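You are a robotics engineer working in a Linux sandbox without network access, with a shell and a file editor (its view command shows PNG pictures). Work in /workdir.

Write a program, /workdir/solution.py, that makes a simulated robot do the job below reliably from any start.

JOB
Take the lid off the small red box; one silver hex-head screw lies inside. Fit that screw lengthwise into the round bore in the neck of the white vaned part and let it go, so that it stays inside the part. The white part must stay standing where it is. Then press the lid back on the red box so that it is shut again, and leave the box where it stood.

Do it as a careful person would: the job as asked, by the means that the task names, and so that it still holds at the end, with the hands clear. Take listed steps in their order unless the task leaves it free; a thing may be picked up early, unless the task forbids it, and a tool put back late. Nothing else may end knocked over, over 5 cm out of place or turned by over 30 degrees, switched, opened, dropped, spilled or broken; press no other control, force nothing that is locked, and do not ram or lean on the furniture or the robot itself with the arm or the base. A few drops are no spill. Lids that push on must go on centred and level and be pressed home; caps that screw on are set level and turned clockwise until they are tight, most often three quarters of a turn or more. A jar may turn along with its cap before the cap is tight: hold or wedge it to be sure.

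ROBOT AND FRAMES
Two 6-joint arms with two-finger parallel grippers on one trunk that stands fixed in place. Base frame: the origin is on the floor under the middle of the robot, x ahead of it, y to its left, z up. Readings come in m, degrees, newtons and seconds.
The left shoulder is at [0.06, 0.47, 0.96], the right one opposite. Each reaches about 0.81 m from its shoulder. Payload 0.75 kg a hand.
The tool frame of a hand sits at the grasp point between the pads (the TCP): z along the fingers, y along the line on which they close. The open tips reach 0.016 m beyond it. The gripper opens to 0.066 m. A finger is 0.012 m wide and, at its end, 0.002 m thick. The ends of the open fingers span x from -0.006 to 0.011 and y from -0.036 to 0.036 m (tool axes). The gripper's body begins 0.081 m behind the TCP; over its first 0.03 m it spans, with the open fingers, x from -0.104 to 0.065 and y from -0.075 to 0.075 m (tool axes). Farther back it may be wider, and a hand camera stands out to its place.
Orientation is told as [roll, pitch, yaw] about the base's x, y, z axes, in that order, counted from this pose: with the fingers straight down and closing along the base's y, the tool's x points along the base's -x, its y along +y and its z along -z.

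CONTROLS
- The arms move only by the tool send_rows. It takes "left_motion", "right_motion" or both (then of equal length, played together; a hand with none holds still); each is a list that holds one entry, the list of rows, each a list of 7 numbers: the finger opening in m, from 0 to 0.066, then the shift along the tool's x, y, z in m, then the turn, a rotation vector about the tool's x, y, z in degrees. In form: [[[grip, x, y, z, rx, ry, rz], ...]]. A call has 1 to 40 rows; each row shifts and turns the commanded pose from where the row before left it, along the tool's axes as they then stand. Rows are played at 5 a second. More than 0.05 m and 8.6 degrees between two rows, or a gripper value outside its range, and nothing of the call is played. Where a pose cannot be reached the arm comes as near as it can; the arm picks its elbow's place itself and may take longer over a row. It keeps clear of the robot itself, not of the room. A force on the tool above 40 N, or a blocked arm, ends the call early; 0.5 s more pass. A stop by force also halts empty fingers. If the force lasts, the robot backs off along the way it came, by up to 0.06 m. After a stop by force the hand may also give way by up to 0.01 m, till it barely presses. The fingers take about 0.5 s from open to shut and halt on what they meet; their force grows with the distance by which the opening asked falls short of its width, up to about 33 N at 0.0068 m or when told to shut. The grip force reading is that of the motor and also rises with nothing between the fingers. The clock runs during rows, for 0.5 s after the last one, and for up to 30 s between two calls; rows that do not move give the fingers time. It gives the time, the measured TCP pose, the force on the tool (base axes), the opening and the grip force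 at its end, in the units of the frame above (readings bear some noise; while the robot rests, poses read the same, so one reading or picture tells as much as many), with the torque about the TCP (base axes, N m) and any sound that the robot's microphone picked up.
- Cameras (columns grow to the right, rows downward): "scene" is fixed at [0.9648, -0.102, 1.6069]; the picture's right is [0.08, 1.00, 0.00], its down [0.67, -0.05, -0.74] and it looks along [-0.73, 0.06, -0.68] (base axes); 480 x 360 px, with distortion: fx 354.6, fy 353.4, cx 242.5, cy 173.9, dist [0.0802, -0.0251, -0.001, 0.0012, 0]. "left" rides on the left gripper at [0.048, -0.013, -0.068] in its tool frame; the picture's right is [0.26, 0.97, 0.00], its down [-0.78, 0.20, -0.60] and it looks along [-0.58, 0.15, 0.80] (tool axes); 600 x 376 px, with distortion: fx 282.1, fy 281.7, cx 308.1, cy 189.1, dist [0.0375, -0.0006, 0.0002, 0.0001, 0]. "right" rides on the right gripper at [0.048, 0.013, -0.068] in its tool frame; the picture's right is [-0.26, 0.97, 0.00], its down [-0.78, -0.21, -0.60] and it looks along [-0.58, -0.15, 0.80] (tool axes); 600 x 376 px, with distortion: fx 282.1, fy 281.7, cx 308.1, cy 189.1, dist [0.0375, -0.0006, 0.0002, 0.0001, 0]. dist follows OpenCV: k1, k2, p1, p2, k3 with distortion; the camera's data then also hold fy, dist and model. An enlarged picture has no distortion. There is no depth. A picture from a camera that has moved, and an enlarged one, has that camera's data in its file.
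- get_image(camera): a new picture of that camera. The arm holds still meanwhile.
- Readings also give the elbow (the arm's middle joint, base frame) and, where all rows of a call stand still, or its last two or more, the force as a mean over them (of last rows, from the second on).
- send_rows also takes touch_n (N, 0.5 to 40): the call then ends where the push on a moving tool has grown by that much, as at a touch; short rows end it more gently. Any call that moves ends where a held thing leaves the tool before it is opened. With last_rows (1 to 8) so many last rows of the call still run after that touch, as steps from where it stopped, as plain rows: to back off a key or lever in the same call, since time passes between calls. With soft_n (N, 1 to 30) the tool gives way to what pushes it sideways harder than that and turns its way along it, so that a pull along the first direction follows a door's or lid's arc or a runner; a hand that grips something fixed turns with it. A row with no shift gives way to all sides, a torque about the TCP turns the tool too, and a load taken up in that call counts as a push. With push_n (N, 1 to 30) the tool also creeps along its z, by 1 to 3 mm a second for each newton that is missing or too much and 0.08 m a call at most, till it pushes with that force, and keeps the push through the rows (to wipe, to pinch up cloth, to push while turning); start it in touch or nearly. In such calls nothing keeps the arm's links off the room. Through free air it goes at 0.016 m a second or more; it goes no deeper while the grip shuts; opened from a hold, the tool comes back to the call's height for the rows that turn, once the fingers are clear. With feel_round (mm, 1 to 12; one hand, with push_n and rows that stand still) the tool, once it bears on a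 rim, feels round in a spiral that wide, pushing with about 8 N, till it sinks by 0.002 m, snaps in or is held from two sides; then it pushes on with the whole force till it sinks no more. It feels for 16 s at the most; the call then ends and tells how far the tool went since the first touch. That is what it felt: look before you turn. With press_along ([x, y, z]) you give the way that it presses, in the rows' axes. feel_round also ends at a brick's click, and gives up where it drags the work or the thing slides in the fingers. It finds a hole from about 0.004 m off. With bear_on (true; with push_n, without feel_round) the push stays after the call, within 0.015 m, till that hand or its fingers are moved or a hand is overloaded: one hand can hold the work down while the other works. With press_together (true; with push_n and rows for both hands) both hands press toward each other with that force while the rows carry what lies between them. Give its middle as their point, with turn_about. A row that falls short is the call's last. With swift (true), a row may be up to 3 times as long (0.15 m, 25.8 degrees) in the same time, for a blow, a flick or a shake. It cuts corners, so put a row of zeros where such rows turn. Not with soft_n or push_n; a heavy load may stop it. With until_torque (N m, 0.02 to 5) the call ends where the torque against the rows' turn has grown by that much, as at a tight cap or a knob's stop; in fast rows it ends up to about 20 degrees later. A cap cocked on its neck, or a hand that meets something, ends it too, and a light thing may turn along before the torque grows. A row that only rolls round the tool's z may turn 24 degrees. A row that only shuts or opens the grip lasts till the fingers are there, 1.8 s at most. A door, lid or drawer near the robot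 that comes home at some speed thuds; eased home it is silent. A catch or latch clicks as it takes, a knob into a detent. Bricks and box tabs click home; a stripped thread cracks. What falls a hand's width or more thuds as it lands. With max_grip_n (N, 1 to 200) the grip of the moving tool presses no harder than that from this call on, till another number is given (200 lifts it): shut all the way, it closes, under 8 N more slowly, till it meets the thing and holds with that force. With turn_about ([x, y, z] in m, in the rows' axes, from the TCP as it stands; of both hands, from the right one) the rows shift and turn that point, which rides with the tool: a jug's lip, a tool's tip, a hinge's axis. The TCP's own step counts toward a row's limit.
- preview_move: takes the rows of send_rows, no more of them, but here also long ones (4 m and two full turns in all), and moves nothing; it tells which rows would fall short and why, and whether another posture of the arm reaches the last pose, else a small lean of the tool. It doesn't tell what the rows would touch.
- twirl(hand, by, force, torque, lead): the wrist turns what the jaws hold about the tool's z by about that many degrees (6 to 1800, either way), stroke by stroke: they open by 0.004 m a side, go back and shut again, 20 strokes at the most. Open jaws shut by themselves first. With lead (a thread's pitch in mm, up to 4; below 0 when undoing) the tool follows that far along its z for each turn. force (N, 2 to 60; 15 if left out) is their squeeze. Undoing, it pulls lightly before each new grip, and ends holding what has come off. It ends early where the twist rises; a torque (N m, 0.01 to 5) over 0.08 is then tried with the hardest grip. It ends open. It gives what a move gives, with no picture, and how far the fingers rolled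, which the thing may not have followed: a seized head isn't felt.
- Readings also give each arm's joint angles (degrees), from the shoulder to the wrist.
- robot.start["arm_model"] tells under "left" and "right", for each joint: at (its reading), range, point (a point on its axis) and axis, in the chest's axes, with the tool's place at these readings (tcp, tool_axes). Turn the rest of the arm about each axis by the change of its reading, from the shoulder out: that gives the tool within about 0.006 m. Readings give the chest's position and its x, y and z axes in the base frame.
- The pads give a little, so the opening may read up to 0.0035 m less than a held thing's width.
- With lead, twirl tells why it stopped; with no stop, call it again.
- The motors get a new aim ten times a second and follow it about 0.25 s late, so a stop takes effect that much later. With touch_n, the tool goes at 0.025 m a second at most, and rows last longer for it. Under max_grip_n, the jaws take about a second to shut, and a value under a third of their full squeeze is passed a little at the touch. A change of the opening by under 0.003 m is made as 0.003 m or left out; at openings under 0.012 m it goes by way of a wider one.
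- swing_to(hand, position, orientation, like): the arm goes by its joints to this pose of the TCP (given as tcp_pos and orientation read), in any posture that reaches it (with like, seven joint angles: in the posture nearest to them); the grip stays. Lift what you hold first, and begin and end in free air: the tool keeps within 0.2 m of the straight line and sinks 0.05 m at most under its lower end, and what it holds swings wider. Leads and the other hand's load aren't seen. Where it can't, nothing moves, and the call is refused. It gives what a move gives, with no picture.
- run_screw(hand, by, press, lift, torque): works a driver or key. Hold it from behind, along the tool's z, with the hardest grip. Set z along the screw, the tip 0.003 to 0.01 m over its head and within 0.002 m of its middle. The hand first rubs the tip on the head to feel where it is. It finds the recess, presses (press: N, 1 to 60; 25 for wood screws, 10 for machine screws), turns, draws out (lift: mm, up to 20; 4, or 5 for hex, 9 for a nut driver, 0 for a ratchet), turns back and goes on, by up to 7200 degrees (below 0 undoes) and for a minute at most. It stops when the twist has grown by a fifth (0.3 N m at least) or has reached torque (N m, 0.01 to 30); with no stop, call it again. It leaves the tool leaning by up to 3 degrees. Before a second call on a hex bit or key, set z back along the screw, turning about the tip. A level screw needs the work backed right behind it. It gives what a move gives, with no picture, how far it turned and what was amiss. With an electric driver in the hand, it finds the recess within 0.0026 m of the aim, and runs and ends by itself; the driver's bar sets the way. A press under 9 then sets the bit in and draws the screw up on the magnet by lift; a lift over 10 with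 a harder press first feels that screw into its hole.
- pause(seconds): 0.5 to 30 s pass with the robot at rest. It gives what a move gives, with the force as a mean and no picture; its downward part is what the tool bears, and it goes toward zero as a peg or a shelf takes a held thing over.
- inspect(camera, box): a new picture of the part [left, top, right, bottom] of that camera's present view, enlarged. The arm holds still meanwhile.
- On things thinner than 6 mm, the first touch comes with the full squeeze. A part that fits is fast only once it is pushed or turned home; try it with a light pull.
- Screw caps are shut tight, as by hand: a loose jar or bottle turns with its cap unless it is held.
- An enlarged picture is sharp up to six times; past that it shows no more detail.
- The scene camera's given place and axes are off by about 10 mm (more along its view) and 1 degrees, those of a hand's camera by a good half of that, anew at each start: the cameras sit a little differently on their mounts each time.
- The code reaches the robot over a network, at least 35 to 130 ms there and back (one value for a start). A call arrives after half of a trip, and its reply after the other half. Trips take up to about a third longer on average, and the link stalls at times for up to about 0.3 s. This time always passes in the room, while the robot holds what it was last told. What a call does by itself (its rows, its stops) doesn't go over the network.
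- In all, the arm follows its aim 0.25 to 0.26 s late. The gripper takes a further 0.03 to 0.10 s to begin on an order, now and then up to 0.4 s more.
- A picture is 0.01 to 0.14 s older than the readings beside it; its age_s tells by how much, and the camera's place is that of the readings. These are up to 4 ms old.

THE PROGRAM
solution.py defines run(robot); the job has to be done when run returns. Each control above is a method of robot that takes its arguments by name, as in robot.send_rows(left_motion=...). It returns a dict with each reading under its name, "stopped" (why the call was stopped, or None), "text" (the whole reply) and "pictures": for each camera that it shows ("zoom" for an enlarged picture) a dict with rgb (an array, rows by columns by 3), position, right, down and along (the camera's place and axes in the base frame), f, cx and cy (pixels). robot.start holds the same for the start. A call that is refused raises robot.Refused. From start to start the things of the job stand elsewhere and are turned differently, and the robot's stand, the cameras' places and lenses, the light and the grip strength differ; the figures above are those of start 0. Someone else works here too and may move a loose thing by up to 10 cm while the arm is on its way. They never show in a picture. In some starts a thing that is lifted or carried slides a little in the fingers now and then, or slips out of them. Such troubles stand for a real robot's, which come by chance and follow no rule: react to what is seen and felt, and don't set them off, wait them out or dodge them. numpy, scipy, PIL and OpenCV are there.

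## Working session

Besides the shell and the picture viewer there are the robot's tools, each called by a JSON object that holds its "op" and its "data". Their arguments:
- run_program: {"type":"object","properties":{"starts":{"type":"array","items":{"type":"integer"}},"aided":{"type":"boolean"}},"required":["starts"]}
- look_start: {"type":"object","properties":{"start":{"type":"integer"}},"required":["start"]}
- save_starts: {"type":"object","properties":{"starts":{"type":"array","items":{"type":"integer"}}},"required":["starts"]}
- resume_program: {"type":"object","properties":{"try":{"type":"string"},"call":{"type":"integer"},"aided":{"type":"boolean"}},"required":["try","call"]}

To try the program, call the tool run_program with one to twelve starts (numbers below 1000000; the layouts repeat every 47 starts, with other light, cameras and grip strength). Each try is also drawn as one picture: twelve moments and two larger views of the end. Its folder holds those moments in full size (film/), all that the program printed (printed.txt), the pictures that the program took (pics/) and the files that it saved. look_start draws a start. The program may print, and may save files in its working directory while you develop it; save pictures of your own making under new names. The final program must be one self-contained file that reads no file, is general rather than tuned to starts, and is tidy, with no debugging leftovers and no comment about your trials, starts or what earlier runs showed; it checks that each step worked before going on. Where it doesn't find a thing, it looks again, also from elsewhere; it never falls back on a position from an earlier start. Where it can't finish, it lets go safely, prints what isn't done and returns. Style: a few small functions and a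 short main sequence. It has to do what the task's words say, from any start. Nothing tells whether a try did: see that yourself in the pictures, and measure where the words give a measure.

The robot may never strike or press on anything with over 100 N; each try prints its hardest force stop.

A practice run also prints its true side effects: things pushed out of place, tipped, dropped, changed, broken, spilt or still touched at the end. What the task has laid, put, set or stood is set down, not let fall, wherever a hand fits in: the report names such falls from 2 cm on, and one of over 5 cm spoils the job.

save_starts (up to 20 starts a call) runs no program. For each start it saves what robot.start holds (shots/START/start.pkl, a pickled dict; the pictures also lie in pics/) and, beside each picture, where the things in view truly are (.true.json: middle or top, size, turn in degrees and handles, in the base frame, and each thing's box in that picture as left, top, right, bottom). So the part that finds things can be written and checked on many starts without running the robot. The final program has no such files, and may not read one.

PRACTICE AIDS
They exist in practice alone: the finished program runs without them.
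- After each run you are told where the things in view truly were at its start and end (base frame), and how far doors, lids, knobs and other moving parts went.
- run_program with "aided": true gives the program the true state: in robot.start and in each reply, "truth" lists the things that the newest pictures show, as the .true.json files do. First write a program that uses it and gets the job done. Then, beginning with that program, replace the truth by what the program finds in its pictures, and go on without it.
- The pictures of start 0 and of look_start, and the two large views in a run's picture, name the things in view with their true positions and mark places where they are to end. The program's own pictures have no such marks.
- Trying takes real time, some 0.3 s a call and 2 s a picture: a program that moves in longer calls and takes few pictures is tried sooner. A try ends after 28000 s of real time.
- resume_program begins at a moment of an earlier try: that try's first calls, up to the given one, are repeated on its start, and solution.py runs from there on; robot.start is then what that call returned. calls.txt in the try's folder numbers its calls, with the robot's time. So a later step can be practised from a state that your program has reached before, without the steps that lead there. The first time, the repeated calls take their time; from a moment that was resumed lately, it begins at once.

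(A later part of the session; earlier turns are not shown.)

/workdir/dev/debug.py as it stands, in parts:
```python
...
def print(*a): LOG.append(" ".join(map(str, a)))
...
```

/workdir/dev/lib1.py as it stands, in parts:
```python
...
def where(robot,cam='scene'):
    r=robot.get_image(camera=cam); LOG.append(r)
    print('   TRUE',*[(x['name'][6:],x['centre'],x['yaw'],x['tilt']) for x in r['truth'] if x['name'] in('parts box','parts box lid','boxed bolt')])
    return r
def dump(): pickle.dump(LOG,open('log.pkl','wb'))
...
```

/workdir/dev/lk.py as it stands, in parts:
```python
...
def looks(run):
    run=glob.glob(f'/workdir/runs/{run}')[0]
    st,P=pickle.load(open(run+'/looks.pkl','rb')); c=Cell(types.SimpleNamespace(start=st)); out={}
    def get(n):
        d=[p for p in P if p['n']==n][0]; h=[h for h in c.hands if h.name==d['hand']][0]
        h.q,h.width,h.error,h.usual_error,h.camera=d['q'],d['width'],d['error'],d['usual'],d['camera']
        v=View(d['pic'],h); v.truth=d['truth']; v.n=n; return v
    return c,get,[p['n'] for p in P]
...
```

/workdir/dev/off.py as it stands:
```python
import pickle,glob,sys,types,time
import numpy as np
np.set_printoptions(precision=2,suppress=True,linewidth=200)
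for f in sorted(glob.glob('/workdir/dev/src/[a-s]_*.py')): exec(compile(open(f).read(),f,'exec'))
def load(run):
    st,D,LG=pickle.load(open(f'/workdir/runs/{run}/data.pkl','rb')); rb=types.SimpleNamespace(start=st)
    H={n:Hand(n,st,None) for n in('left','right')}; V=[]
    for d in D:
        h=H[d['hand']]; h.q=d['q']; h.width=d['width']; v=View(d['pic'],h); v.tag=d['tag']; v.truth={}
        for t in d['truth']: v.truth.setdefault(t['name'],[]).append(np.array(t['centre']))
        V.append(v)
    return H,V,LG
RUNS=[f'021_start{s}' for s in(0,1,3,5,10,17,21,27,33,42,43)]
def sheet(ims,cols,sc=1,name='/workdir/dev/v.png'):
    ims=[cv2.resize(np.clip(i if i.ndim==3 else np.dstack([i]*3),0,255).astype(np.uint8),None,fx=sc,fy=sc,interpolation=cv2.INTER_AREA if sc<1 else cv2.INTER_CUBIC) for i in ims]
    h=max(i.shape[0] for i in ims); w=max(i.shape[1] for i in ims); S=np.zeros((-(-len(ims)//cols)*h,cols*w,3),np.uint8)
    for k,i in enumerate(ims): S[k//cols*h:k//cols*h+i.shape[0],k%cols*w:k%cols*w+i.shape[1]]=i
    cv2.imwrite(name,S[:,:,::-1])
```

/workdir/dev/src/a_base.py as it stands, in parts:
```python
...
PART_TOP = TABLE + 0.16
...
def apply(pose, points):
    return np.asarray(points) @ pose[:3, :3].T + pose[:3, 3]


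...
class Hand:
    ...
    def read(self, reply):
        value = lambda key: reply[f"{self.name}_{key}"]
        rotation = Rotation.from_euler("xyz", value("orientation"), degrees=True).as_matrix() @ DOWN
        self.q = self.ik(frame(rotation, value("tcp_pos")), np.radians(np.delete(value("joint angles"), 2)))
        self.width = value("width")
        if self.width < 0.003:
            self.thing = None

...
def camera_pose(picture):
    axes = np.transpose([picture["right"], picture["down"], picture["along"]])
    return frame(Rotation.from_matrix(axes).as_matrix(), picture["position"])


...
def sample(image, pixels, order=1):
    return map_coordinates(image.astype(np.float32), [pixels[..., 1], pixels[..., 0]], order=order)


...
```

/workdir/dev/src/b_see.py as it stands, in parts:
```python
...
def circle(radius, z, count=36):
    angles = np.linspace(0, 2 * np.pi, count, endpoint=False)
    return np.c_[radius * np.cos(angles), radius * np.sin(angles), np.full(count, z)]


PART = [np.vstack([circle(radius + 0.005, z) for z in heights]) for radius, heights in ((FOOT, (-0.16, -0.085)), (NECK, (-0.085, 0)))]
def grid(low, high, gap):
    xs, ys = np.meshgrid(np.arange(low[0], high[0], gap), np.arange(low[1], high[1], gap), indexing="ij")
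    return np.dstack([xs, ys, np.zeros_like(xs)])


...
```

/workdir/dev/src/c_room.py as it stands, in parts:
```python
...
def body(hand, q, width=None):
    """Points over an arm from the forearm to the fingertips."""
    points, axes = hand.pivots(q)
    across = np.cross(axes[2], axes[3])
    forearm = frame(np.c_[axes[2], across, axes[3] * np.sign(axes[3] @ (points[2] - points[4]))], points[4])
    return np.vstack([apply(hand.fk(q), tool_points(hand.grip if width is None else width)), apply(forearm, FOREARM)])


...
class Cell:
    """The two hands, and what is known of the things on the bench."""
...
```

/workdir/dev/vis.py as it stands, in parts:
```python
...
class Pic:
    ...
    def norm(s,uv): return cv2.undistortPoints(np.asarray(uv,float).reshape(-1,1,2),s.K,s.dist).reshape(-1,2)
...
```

View /workdir/dev/v.png

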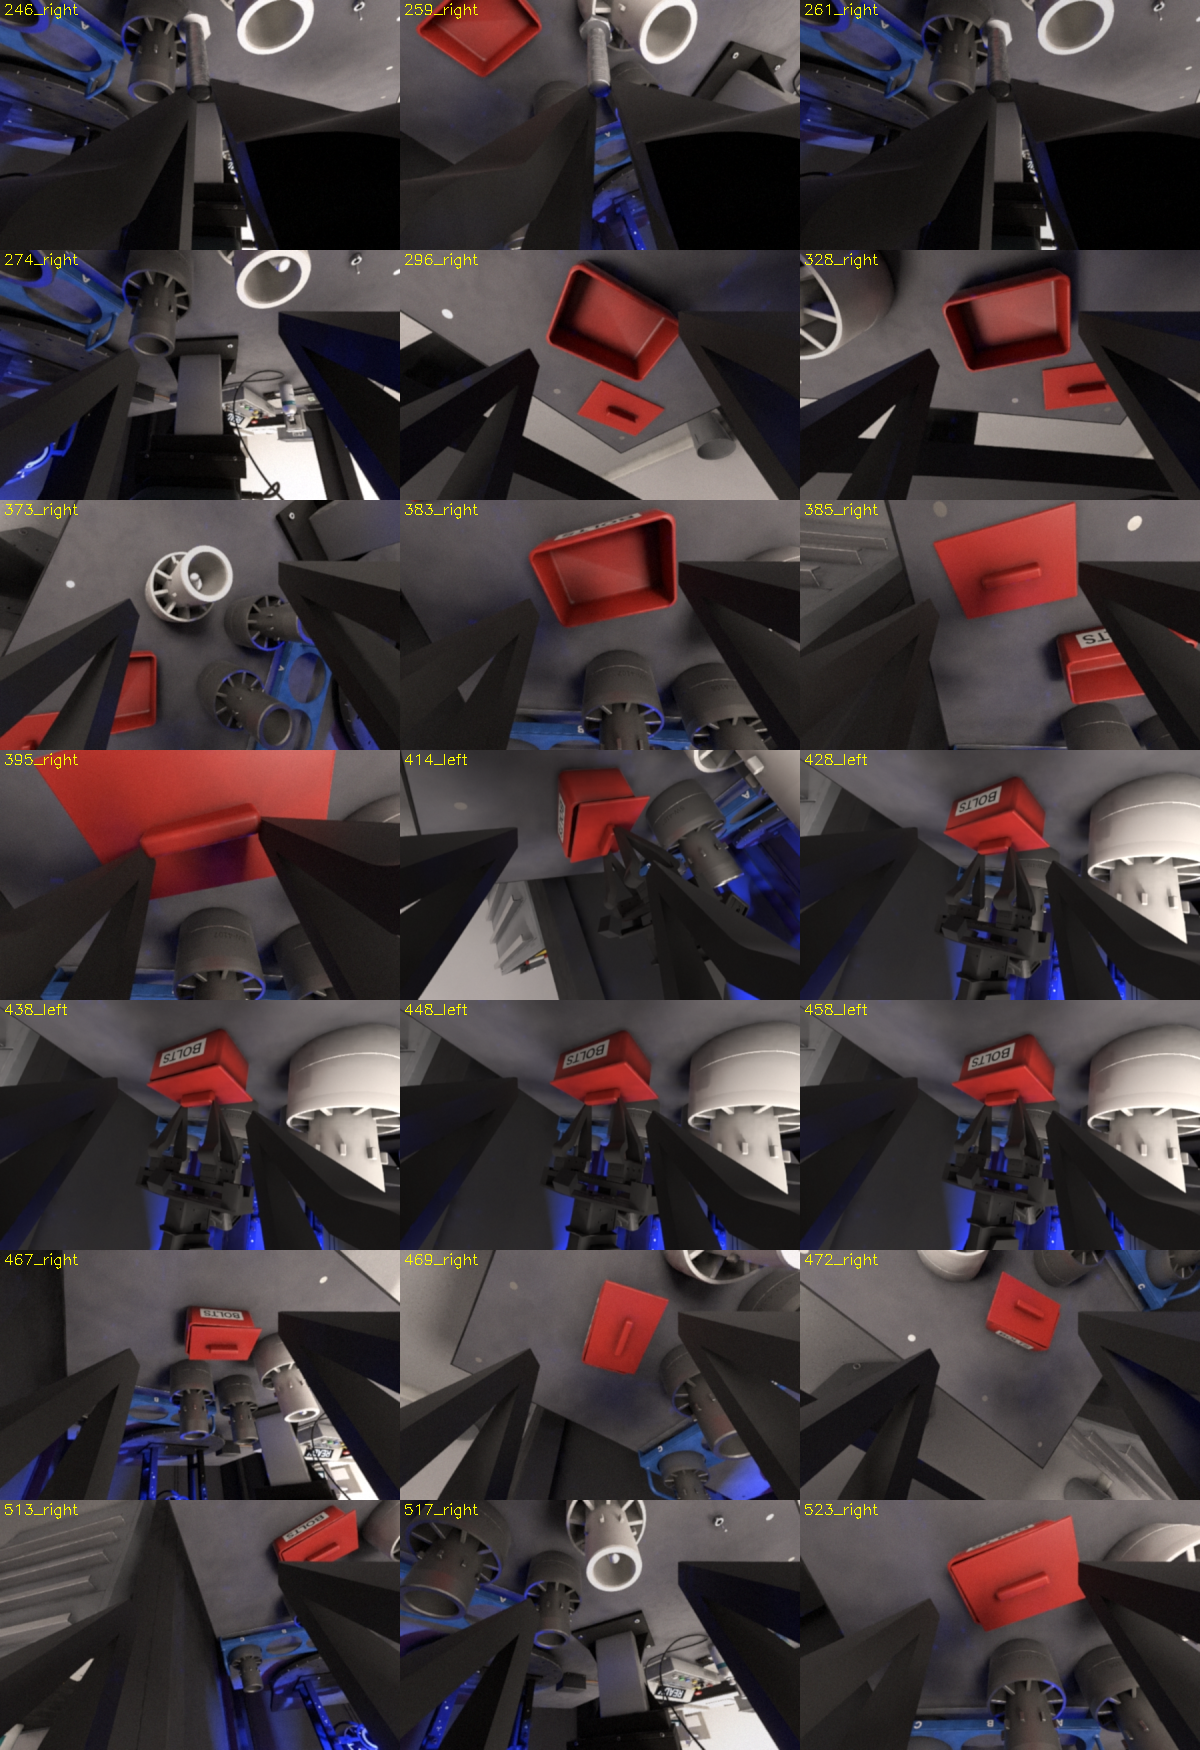

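```bash
cd /workdir && cat > dev/gl_data.py <<'EOF'
def note(*a): pass
exec(open('/workdir/dev/off.py').read())
import json,os
D=[]
for run in sorted(glob.glob('/workdir/runs/1[0-3][0-9]_start*')):
    if not os.path.exists(run+'/states.pkl'): continue
    try:
        st,P=pickle.load(open(run+'/looks.pkl','rb')); S,free,tall=pickle.load(open(run+'/states.pkl','rb')); c=Cell(types.SimpleNamespace(start=st))
    except Exception as e: continue
    files=sorted(glob.glob(run+'/pics/*.png')); files=sorted([f for f in files if not os.path.basename(f).startswith('000')],key=lambda f:int(os.path.basename(f).split('_')[0]))
    ns=[n for n in sorted(S) if S[n]['call']=='get_image']
    if len(files)!=len(ns) or 'truth' not in S[ns[0]]: continue
    G=[]; W0=[t for t in st.get('truth',[]) if t['name']=='calibration master']
    if not W0: continue
    cam={k:v for k,v in st['pictures']['scene'].items() if k!='rgb'}
    G.append(dict(n=0,rgb=st['pictures']['scene']['rgb'],arms=[body(h,h.angles) for h in c.hands],W=np.array(W0[0]['centre']),mouth=None))
    for f,n in zip(files,ns):
        if 'scene' not in f: continue
        s=S[n]
        for h,d in zip(c.hands,s['hands']):
            for k,v in d.items(): setattr(h,k,v)
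        G.append(dict(n=n,rgb=cv2.imread(f)[:,:,::-1].copy(),arms=[np.vstack([body(h,h.angles),apply(h.pose,h.load)]).astype(np.float32) for h in c.hands],W=np.array(s['truth']['calibration master']['centre']),mouth=s['mouth']))
    D.append(dict(run=run.split('/')[-1],cam=cam,G=G))
pickle.dump(D,open('/tmp/gl.pkl','wb'))
print(len(D),sum(len(d['G']) for d in D),sum(norm(d['G'][-1]['W']-d['G'][0]['W'])>.02 for d in D))
EOF
time python3 dev/gl_data.py; nproc; free -g | head -2
```

```text
2
               total        used        free      shared  buff/cache   available
Mem:               3           0           3           0           0           3bash: 21739 Killed                     python3 dev/gl_data.py

real	3m10.078s
user	0m24.157s
sys	1m10.813s
```

```bash
cd /workdir && mkdir -p /tmp/gl && python3 - <<'EOF'
s=open('dev/gl_data.py').read()
s=s.replace("1[0-3][0-9]_start*')","12[4-9]_start*')+glob.glob('/workdir/runs/13[0-6]_start*')").replace("sorted(glob.glob(","sorted(glob.glob(",1)
s=s.replace("rgb=st['pictures']['scene']['rgb']","rgb=st['pictures']['scene']['rgb'].min(2)").replace("cv2.imread(f)[:,:,::-1].copy()","cv2.imread(f).min(2)")
s=s.replace("    D.append(dict(run=run.split('/')[-1],cam=cam,G=G))\n","    pickle.dump(dict(run=run.split('/')[-1],cam=cam,G=G),open('/tmp/gl/'+run.split('/')[-1],'wb')); D.append((len(G),norm(G[-1]['W']-G[0]['W'])>.02))\n")
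s=s[:s.index("pickle.dump(D,")]+"print(len(D),np.sum(D,0))\n"
open('dev/gl_data.py','w').write(s)
EOF
time python3 dev/gl_data.py
```

```text
98 [3203   13]
real	0m36.369s
user	0m32.144s
sys	0m3.182s
```

```bash
cd /workdir && cat > dev/gl_test.py <<'EOF'
def note(*a): pass
exec(open('/workdir/dev/off.py').read())
class Overview:
    """The fine detail in a picture of the scene camera, but for what the arms may hide."""

    def __init__(self, picture, arms):
        self.picture, light = picture, np.log(picture["rgb"].astype(np.float32) + 15)
        self.clear = np.ones_like(light)
        for pixel in self.project(arms).astype(int).tolist():
            cv2.circle(self.clear, pixel, RAD, 0, -1)
        self.detail = np.tanh((cv2.GaussianBlur(light, (0, 0), S1) - cv2.GaussianBlur(light, (0, 0), S2)) / SC) * self.clear

    def project(self, points):
        picture = self.picture
        K = np.array([[picture["f"], 0, picture["cx"]], [0, picture.get("fy", picture["f"]), picture["cy"]], [0, 0, 1]])
        return cv2.projectPoints(apply(inv(camera_pose(picture)), points), np.zeros(3), np.zeros(3), K, np.array(picture.get("dist", [0.0] * 5)))[0][:, 0]

    def likeness(self, model, mouth, places):
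        """How much this picture shows, at each of these places, what the model shows of the part at its mouth."""
        support = np.zeros_like(model.clear)
        for piece in PART:
            cv2.fillConvexPoly(support, cv2.convexHull(model.project(mouth + piece).astype(np.int32)), 1)
        support *= model.clear
        spectrum = lambda image: np.fft.rfft2(image, (512, 640))
        slide = lambda image, pattern: np.fft.fftshift(np.fft.irfft2(spectrum(image) * spectrum(pattern * support).conj()))
        power = slide(self.detail ** 2, 1) * slide(self.clear, model.detail ** 2)
        match = slide(self.detail, model.detail) / np.sqrt(np.maximum(power, 0) + REG)
        return sample(match, self.project(places - 0.06 * Z) - self.project([mouth - 0.06 * Z]) + (320, 256))
RAD,S1,S2,SC,REG=[float(a) for a in sys.argv[1:6]]; RAD=int(RAD)
def judge(model,mouth,now):
    places=mouth+grid((-.12,-.12),(.121,.121),.003).reshape(-1,3)
    a,b=now.likeness(model,mouth,places),model.base
    far=norm(places-mouth,axis=1)>.025
    gain=np.where(far,a-np.maximum(b,0),-1); i=gain.argmax()
    return a[~far].max(),a[i],gain[i],places[i]
R=[]
runs=sorted(glob.glob('/tmp/gl/*'))
for k,f in enumerate(runs):
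    d=pickle.load(open(f,'rb')); G=d['G']; mv=norm(G[-1]['W']-G[0]['W'])>.02
    if not mv and k%int(sys.argv[6]): continue
    mouth=np.r_[G[0]['W'][:2]+np.random.default_rng(k).normal(size=2)*.004,PART_TOP]
    ov=lambda g:Overview(dict(d['cam'],rgb=g['rgb']),np.vstack(g['arms']).astype(float))
    model=ov(G[0]); model.base=model.likeness(model,mouth,mouth+grid((-.12,-.12),(.121,.121),.003).reshape(-1,3))
    for g in G[1:]:
        stay,best,gain,p=judge(model,mouth,ov(g)); sh=(g['W']-G[0]['W'])[:2]
        R.append((d['run'],g['n'],norm(sh)>.02,stay,best,gain,norm((p-mouth)[:2]-sh)*1e3))
pickle.dump(R,open('/tmp/glr.pkl','wb'))
N=np.array([r[3:] for r in R if not r[2]]); P=np.array([r[3:] for r in R if r[2]])
pc=lambda a:np.percentile(a,[0,1,5,25,50,75,95,99,100]).round(2)
print(len(N),len(P))
for nm,i in(('stay',0),('best',1),('gain',2)): print(nm,'neg',pc(N[:,i]),'pos',pc(P[:,i]))
print('best-stay neg',pc(N[:,1]-N[:,0]),'pos',pc(P[:,1]-P[:,0])); print('err',pc(P[:,3]))
for r in sorted([r for r in R if not r[2]],key=lambda r:r[3]-r[4])[:5]: print(r[:2],np.round(r[3:],2))
for r in sorted([r for r in R if r[2]],key=lambda r:r[4]-r[3])[:5]: print(r[:2],np.round(r[3:],2))
EOF
time python3 dev/gl_test.py 8 0.8 2.5 0.1 10000 3
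```

```text
945 465
stay neg [0.   0.07 0.51 0.96 0.98 0.98 0.99 0.99 1.  ] pos [0.09 0.1  0.11 0.13 0.15 0.18 0.31 0.35 0.76]
best neg [0.05 0.07 0.09 0.11 0.15 0.21 0.33 0.42 0.52] pos [0.2  0.32 0.34 0.43 0.5  0.66 0.68 0.69 0.7 ]
gain neg [0.05 0.07 0.08 0.1  0.14 0.19 0.31 0.4  0.48] pos [0.2  0.32 0.34 0.43 0.47 0.66 0.68 0.69 0.7 ]
best-stay neg [-0.93 -0.91 -0.89 -0.86 -0.82 -0.75 -0.29  0.25  0.35] pos [-0.56  0.13  0.16  0.26  0.37  0.49  0.53  0.56  0.58]
err [  1.     1.     1.     1.41   2.24   3.     4.47   4.47 130.19]
('128_start165', 96) [  0.     0.35   0.31 134.33]
('128_start165', 86) [  0.07   0.39   0.36 136.95]
('128_start165', 88) [ 0.    0.29  0.29 94.2 ]
('128_start133', 116) [  0.06   0.34   0.33 112.33]
('136_start212', 154) [  0.11   0.39   0.39 133.22]
('126_start140', 52) [ 0.76  0.2   0.2  52.92]
('129_start166', 107) [0.48 0.59 0.59 4.12]
('134_start187', 139) [0.35 0.47 0.47 1.41]
('134_start187', 174) [0.35 0.48 0.47 1.41]
('134_start187', 210) [0.31 0.45 0.44 1.41]
real	0m35.549s
user	0m30.553s
sys	0m4.904s
```

```bash
cd /workdir && cmp solution.py dev/final_140.py && echo "solution.py is final_140" && python3 - <<'EOF'
import pickle,numpy as np,cv2
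R=pickle.load(open('/tmp/glr.pkl','rb'))
sel=sorted([r for r in R if not r[2]],key=lambda r:r[3]-r[4])
seen={}; pick=[]
for r in sel[:45]:
    if seen.get(r[0],0)<2: pick.append(r); seen[r[0]]=seen.get(r[0],0)+1
pick=pick[:7]+[r for r in R if r[0]=='126_start140' and r[1]==52]
ims=[]
for r in pick:
    d=pickle.load(open('/tmp/gl/'+r[0],'rb')); g=[g for g in d['G'] if g['n']==r[1]][0]
    print(r[:3],np.round(r[3:],2),d['G'][0]['W'],g['W'],g['mouth'])
    for x in (d['G'][0],g):
        im=cv2.resize(x['rgb'][120:360,90:410],(300,225)); cv2.putText(im,f"{r[0]} {x['n']}",(3,14),0,.5,255,1); ims.append(im)
cv2.imwrite('dev/v.png',np.vstack([np.hstack(ims[i:i+4]) for i in range(0,len(ims)//4*4,4)]))
EOF
```

```text
solution.py is final_140
('128_start165', 96, np.False_) [  0.     0.35   0.31 134.33] [0.42 0.24 0.86] [0.42 0.24 0.86] [0.41705157 0.24383117 0.94      ]
('128_start165', 86, np.False_) [7.0000e-02 3.9000e-01 3.6000e-01 1.3695e+02] [0.42 0.24 0.86] [0.42 0.24 0.86] [0.41705157 0.24383117 0.94      ]
('128_start133', 116, np.False_) [6.0000e-02 3.4000e-01 3.3000e-01 1.1233e+02] [0.325 0.11  0.86 ] [0.325 0.11  0.86 ] [0.32806682 0.10867047 0.94      ]
('136_start212', 154, np.False_) [1.1000e-01 3.9000e-01 3.9000e-01 1.3322e+02] [0.42 0.24 0.86] [0.42 0.24 0.86] [0.41788124 0.24350202 0.94      ]
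('128_start133', 122, np.False_) [ 0.08  0.34  0.34 68.54] [0.325 0.11  0.86 ] [0.325 0.11  0.86 ] [0.32806682 0.10867047 0.94      ]
('131_start174', 114, np.False_) [1.0000e-01 3.0000e-01 3.0000e-01 1.3897e+02] [ 0.375 -0.003  0.86 ] [ 0.375 -0.003  0.86 ] [ 0.36788476 -0.00383269  0.94      ]
('125_start135', 141, np.False_) [ 0.12  0.27  0.27 68.48] [0.353 0.188 0.86 ] [0.353 0.188 0.86 ] [0.3486923  0.18848143 0.94      ]
('126_start140', 52, np.True_) [ 0.76  0.2   0.2  52.92] [0.422 0.069 0.86 ] [0.448 0.067 0.86 ] [0.41154689 0.06892754 0.94      ]
```

View /workdir/dev/v.png

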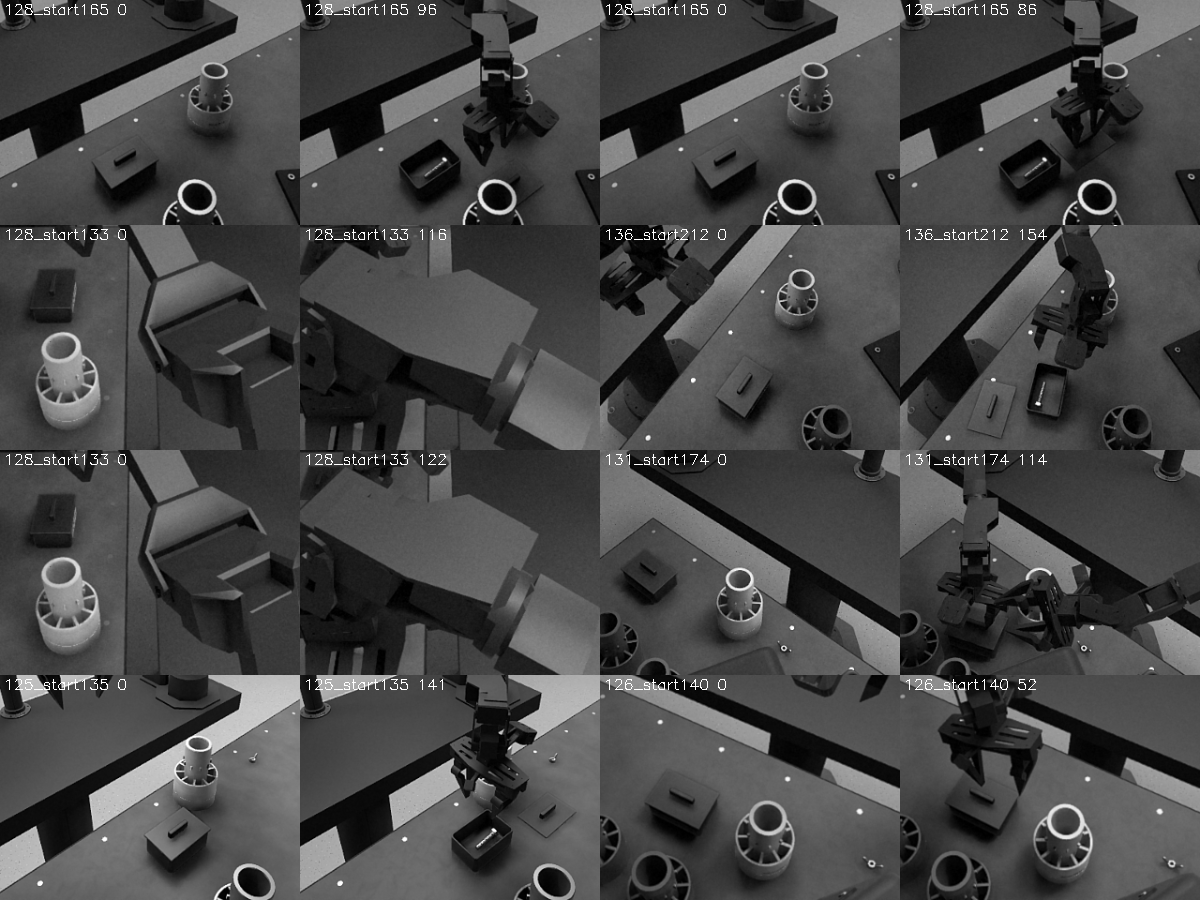

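```bash
cd /workdir && python3 - <<'EOF'
import pickle,json,cv2,numpy as np,glob,os
R='runs/140_start301/pics/'
cam=json.load(open(R+'000_scene.json')); print({k:v for k,v in cam.items()})
G=[dict(n=0,rgb=cv2.imread(R+'000_scene.png').min(2),arms=[np.array([[0,0,3.]])],W=np.array([.476,.05,.86]),mouth=None)]
for n in (68,70,72,74,96,98,113,115,117,119):
    G.append(dict(n=n,rgb=cv2.imread(R+f'{n:03d}_scene.png').min(2),arms=G[0]['arms'],W=G[0]['W']+(n>113)*np.array([-.03,.04,0]),mouth=None))
pickle.dump(dict(run='140_start301',cam=cam,G=G),open('/tmp/gl/140_start301','wb'))
s=open('dev/gl_test.py').read()
s=s.replace("for pixel in self.project(arms).astype(int).tolist():","for pixel in self.project(arms).astype(int).tolist() if RAD else []:")
s=s.replace("    for g in G[1:]:\n","    k2=0\n    for g in G[1:]:\n        k2+=norm(g['W']-G[0]['W'])>.02\n        if k2>6: break\n")
s=s[:s.index("N=np.array")]+'''N=np.array([r[3:] for r in R if not r[2]]); Pm=[r for r in R if r[2] and r[0]!='126_start140']
print(sys.argv[1:6],len(N),len(Pm))
al=np.where(N[:,1]>N[:,0],N[:,2],0); print(' neg top',np.sort(al)[::-1][:8].round(2))
print(' pos low',np.sort([r[5]*(r[4]>r[3]) for r in Pm])[:14].round(2))
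print(' 301',[np.round(r[3:],2).tolist() for r in Pm if '301' in r[0]])
'''
open('dev/gl_test.py','w').write(s)
EOF
(for p in "0 0.8 2.5 0.1 10000" "0 1.5 5 0.15 10000" "0 2.5 8 0.2 10000"; do python3 dev/gl_test.py $p 2; done > /tmp/a.txt 2>&1 &  for p in "8 0.8 2.5 0.1 10000" "8 1.5 5 0.15 30000" "0 1 8 0.2 10000"; do python3 dev/gl_test.py $p 2; done > /tmp/b.txt 2>&1; wait); cat /tmp/a.txt /tmp/b.txt
```

```text
{'position': [0.8468, 0.0898, 1.5432], 'right': [-0.2454, 0.9694, 0.0], 'down': [0.6846, 0.1733, -0.7081], 'along': [-0.6864, -0.1738, -0.7062], 'f': 493.4, 'cx': 242.5, 'cy': 173.9, 'fy': 491.9, 'dist': [0.0802, -0.0251, -0.001, 0.0012, 0], 'model': 'radial', 'age_s': 0.046}
['0', '0.8', '2.5', '0.1', '10000'] 1292 75
 neg top [0.21 0.21 0.21 0.2  0.2  0.19 0.19 0.19]
 pos low [0.3  0.32 0.32 0.32 0.33 0.33 0.34 0.34 0.36 0.36 0.36 0.36 0.36 0.41]
 301 [[0.14, 0.44, 0.36, 33.06], [0.09, 0.49, 0.48, 34.48], [0.1, 0.34, 0.34, 42.15]]
['0', '1.5', '5', '0.15', '10000'] 1292 75
 neg top [0.42 0.38 0.34 0.32 0.32 0.27 0.27 0.26]
 pos low [0.48 0.55 0.56 0.56 0.56 0.56 0.57 0.57 0.57 0.57 0.58 0.58 0.58 0.58]
 301 [[0.2, 0.61, 0.48, 33.38], [0.17, 0.61, 0.61, 33.73], [0.2, 0.57, 0.55, 42.15]]
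['0', '2.5', '8', '0.2', '10000'] 1292 75
 neg top [0.53 0.44 0.43 0.42 0.39 0.38 0.38 0.38]
 pos low [0.45 0.45 0.46 0.46 0.47 0.47 0.61 0.61 0.61 0.61 0.62 0.62 0.63 0.63]
 301 [[0.42, 0.71, 0.65, 30.41], [0.4, 0.68, 0.68, 33.73], [0.38, 0.65, 0.61, 38.28]]
['8', '0.8', '2.5', '0.1', '10000'] 1292 75
 neg top [0.4  0.4  0.4  0.4  0.4  0.4  0.39 0.36]
 pos low [0.3  0.32 0.32 0.32 0.33 0.33 0.34 0.34 0.36 0.36 0.36 0.36 0.36 0.41]
 301 [[0.14, 0.44, 0.36, 33.06], [0.09, 0.49, 0.48, 34.48], [0.1, 0.34, 0.34, 42.15]]
['8', '1.5', '5', '0.15', '30000'] 1292 75
 neg top [0.48 0.47 0.46 0.45 0.45 0.45 0.44 0.42]
 pos low [0.47 0.55 0.55 0.55 0.56 0.56 0.56 0.56 0.56 0.57 0.58 0.58 0.58 0.58]
 301 [[0.2, 0.61, 0.47, 33.38], [0.17, 0.61, 0.61, 33.73], [0.2, 0.57, 0.55, 42.15]]
['0', '1', '8', '0.2', '10000'] 1292 75
 neg top [0.45 0.36 0.33 0.32 0.32 0.31 0.31 0.3 ]
 pos low [0.46 0.46 0.47 0.48 0.48 0.48 0.52 0.56 0.57 0.57 0.57 0.58 0.58 0.58]
 301 [[0.3, 0.61, 0.52, 33.06], [0.27, 0.61, 0.61, 33.73], [0.27, 0.6, 0.56, 42.15]]
```

```bash
cd /workdir && (for p in "0 0.8 2.5 0.1 10000" "0 1 3 0.1 10000"; do python3 dev/gl_test.py $p 1; done > /tmp/a.txt 2>&1 &  for p in "0 1.2 3 0.06 10000" "0 1 2.5 0.04 10000"; do python3 dev/gl_test.py $p 1; done > /tmp/b.txt 2>&1; wait); cat /tmp/a.txt /tmp/b.txt; grep -n "glance\|stirred\|overview\|brightest" dev/src/*.py dev/*.py | grep -v "^dev/final\|x_res" | cut -c1-170
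```

```text
['0', '0.8', '2.5', '0.1', '10000'] 2647 75
 neg top [0.24 0.23 0.23 0.23 0.21 0.21 0.21 0.21]
 pos low [0.3  0.32 0.32 0.32 0.33 0.33 0.34 0.34 0.36 0.36 0.36 0.36 0.36 0.41]
 301 [[0.14, 0.44, 0.36, 33.06], [0.09, 0.49, 0.48, 34.48], [0.1, 0.34, 0.34, 42.15]]
['0', '1', '3', '0.1', '10000'] 2647 75
 neg top [0.26 0.26 0.26 0.26 0.25 0.25 0.25 0.25]
 pos low [0.36 0.39 0.39 0.39 0.4  0.4  0.4  0.4  0.43 0.45 0.45 0.45 0.45 0.46]
 301 [[0.16, 0.54, 0.4, 33.38], [0.1, 0.53, 0.53, 33.73], [0.11, 0.4, 0.4, 42.15]]
['0', '1.2', '3', '0.06', '10000'] 2647 75
 neg top [0.27 0.27 0.27 0.27 0.26 0.26 0.26 0.26]
 pos low [0.4  0.4  0.41 0.43 0.44 0.44 0.44 0.45 0.46 0.47 0.47 0.47 0.47 0.48]
 301 [[0.16, 0.54, 0.4, 33.38], [0.09, 0.52, 0.52, 33.73], [0.12, 0.4, 0.4, 42.15]]
['0', '1', '2.5', '0.04', '10000'] 2647 75
 neg top [0.24 0.24 0.24 0.23 0.23 0.23 0.22 0.22]
 pos low [0.33 0.35 0.35 0.37 0.38 0.38 0.38 0.38 0.39 0.39 0.39 0.39 0.4  0.42]
 301 [[0.14, 0.48, 0.35, 33.38], [0.09, 0.46, 0.46, 33.73], [0.11, 0.33, 0.33, 42.15]]
dev/src/b_see.py:269:def overview(picture):
dev/src/c_room.py:69:        self.shut, self.offered, self.stirred, self.caution = True, False, False, 1
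dev/src/c_room.py:70:        self.brightest, self.dice = overview(robot.start["pictures"]["scene"]), np.random.default_rng(0)
dev/src/c_room.py:85:    def glance(self):
dev/src/c_room.py:87:        light = overview(self.call("get_image", camera="scene")["pictures"]["scene"])
dev/src/c_room.py:89:        fresh = near & (light > 1.4 * self.brightest + 10) & (light > 0.6 * np.percentile(self.brightest[near], 98))
dev/src/c_room.py:90:        self.brightest = np.maximum(self.brightest, light)
dev/src/c_room.py:91:        fresh.sum() > 3 and note("    glance", fresh.sum(), state()[-32:])  # dbg
dev/src/c_room.py:220:        if path and cell.glance():
dev/src/c_room.py:221:            cell.stirred = True
dev/src/d_plan.py:9:    if cell.stirred:
dev/src/e_look.py:99:    cell.stirred = False
dev/src/e_look.py:106:        cell.glance()
dev/mkres.py:15:    cell.glance()
dev/sum.py:10:    print(s,s%47,'pry',pr,'press',n(' pressed'),'carry',n(' carry'),'glance',[int(l.split()[2]) for l in L if ' glance' in l and int(l.split()[2])>15],'nomo
```

```bash
cd /workdir && python3 - <<'EOF'
import glob,re,numpy as np,collections
C=collections.Counter(); both=0; n=0
for f in sorted(glob.glob('runs/1[123][0-9]_start*/log.txt')):
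    L=open(f).read().splitlines(); n+=1; both+=any('both the lid' in l for l in L)
    for i,l in enumerate(L):
        if 'held lid' in l:
            v=[float(x) for x in re.findall(r'-?\d+\.?\d*',l.split('held lid')[1])[:6]]
            k=0; ok=False
            for m in L[i+1:]:
                if 'held lid' in m or m.startswith('put_'): break
                k+=' pressed ' in m
                if 'done put_lid_on' in m: ok=True; break
            slid=np.linalg.norm(v[:3])>5
            C[(bool(slid),k,ok)]+=1
            if slid or not ok: print(f.split('/')[1],v,k,ok)
print(n,both,sorted(C.items()))
EOF
```

```text
114_start4 [-2.0, 0.3, -6.2, -0.4, 3.5, 0.1] 1 True
116_start103 [-2.5, -0.1, -5.7, 0.1, -0.9, 0.0] 2 True
116_start104 [-4.6, -3.4, 19.4, 11.7, -47.7, 13.5] 0 False
116_start104 [-0.1, -1.4, 17.8, 9.3, -36.7, 13.9] 0 False
124_start129 [-1.4, 0.1, -11.5, -0.3, 0.6, -0.1] 1 True
125_start139 [-1.3, -0.1, -8.5, 0.0, -0.7, -0.0] 1 True
125_start141 [0.6, 0.1, -7.3, -0.1, -0.0, 0.1] 1 True
126_start140 [-3.2, 0.1, -8.0, 0.1, 1.7, -0.0] 1 True
126_start144 [-1.1, 0.0, -6.5, -0.1, 1.6, -0.0] 1 True
126_start146 [-1.7, 0.3, -5.9, 0.1, 0.5, 0.0] 1 True
126_start149 [-2.0, 0.0, -11.0, -0.4, 2.1, 0.1] 1 True
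127_start153 [-0.6, -0.0, -5.2, -0.1, -0.3, -0.1] 1 True
127_start161 [-1.3, 0.0, -8.6, -0.1, -0.1, -0.0] 1 True
128_start115 [-0.6, 0.0, -5.6, -0.1, 0.6, 0.0] 1 True
128_start165 [-3.2, 0.0, -8.4, 0.2, -2.3, 0.1] 1 True
131_start173 [0.6, 0.0, -4.7, 0.1, -0.0, 0.5] 0 False
132_start168 [0.3, 0.0, -6.3, -0.3, -0.9, -0.1] 0 False
132_start168 [1.4, 0.1, -5.1, -0.1, -1.6, -0.0] 1 True
132_start174 [2.6, -0.1, 0.1, -0.0, 0.0, 0.0] 0 False
132_start175 [2.5, -0.1, -5.9, 0.0, -0.2, -0.0] 0 False
134_start178 [3.0, 0.0, -10.6, -0.1, 0.0, 0.0] 1 True
134_start182 [4.0, 0.1, -4.3, 0.2, 1.4, 0.2] 1 True
134_start183 [-0.9, 0.1, -5.3, 0.1, -0.9, 0.0] 1 True
134_start185 [0.0, 0.0, -13.9, -0.1, 1.9, -0.0] 1 True
135_start197 [-1.2, 0.0, -7.4, 0.3, -0.3, 0.2] 1 True
136_start182 [0.7, 0.2, -9.8, 0.0, 0.4, 0.2] 5 False
136_start213 [-0.0, 0.1, -11.1, 0.1, 0.6, 0.1] 0 False
139_start182 [3.6, 0.2, -12.2, 0.1, 1.5, 0.2] 3 True
134 0 [((False, 0, False), 2), ((False, 1, True), 81), ((False, 2, True), 6), ((False, 3, True), 2), ((False, 5, True), 2), ((True, 0, False), 5), ((True, 1, True), 18), ((True, 2, True), 1), ((True, 3, True), 1), ((True, 5, False), 1)]
```

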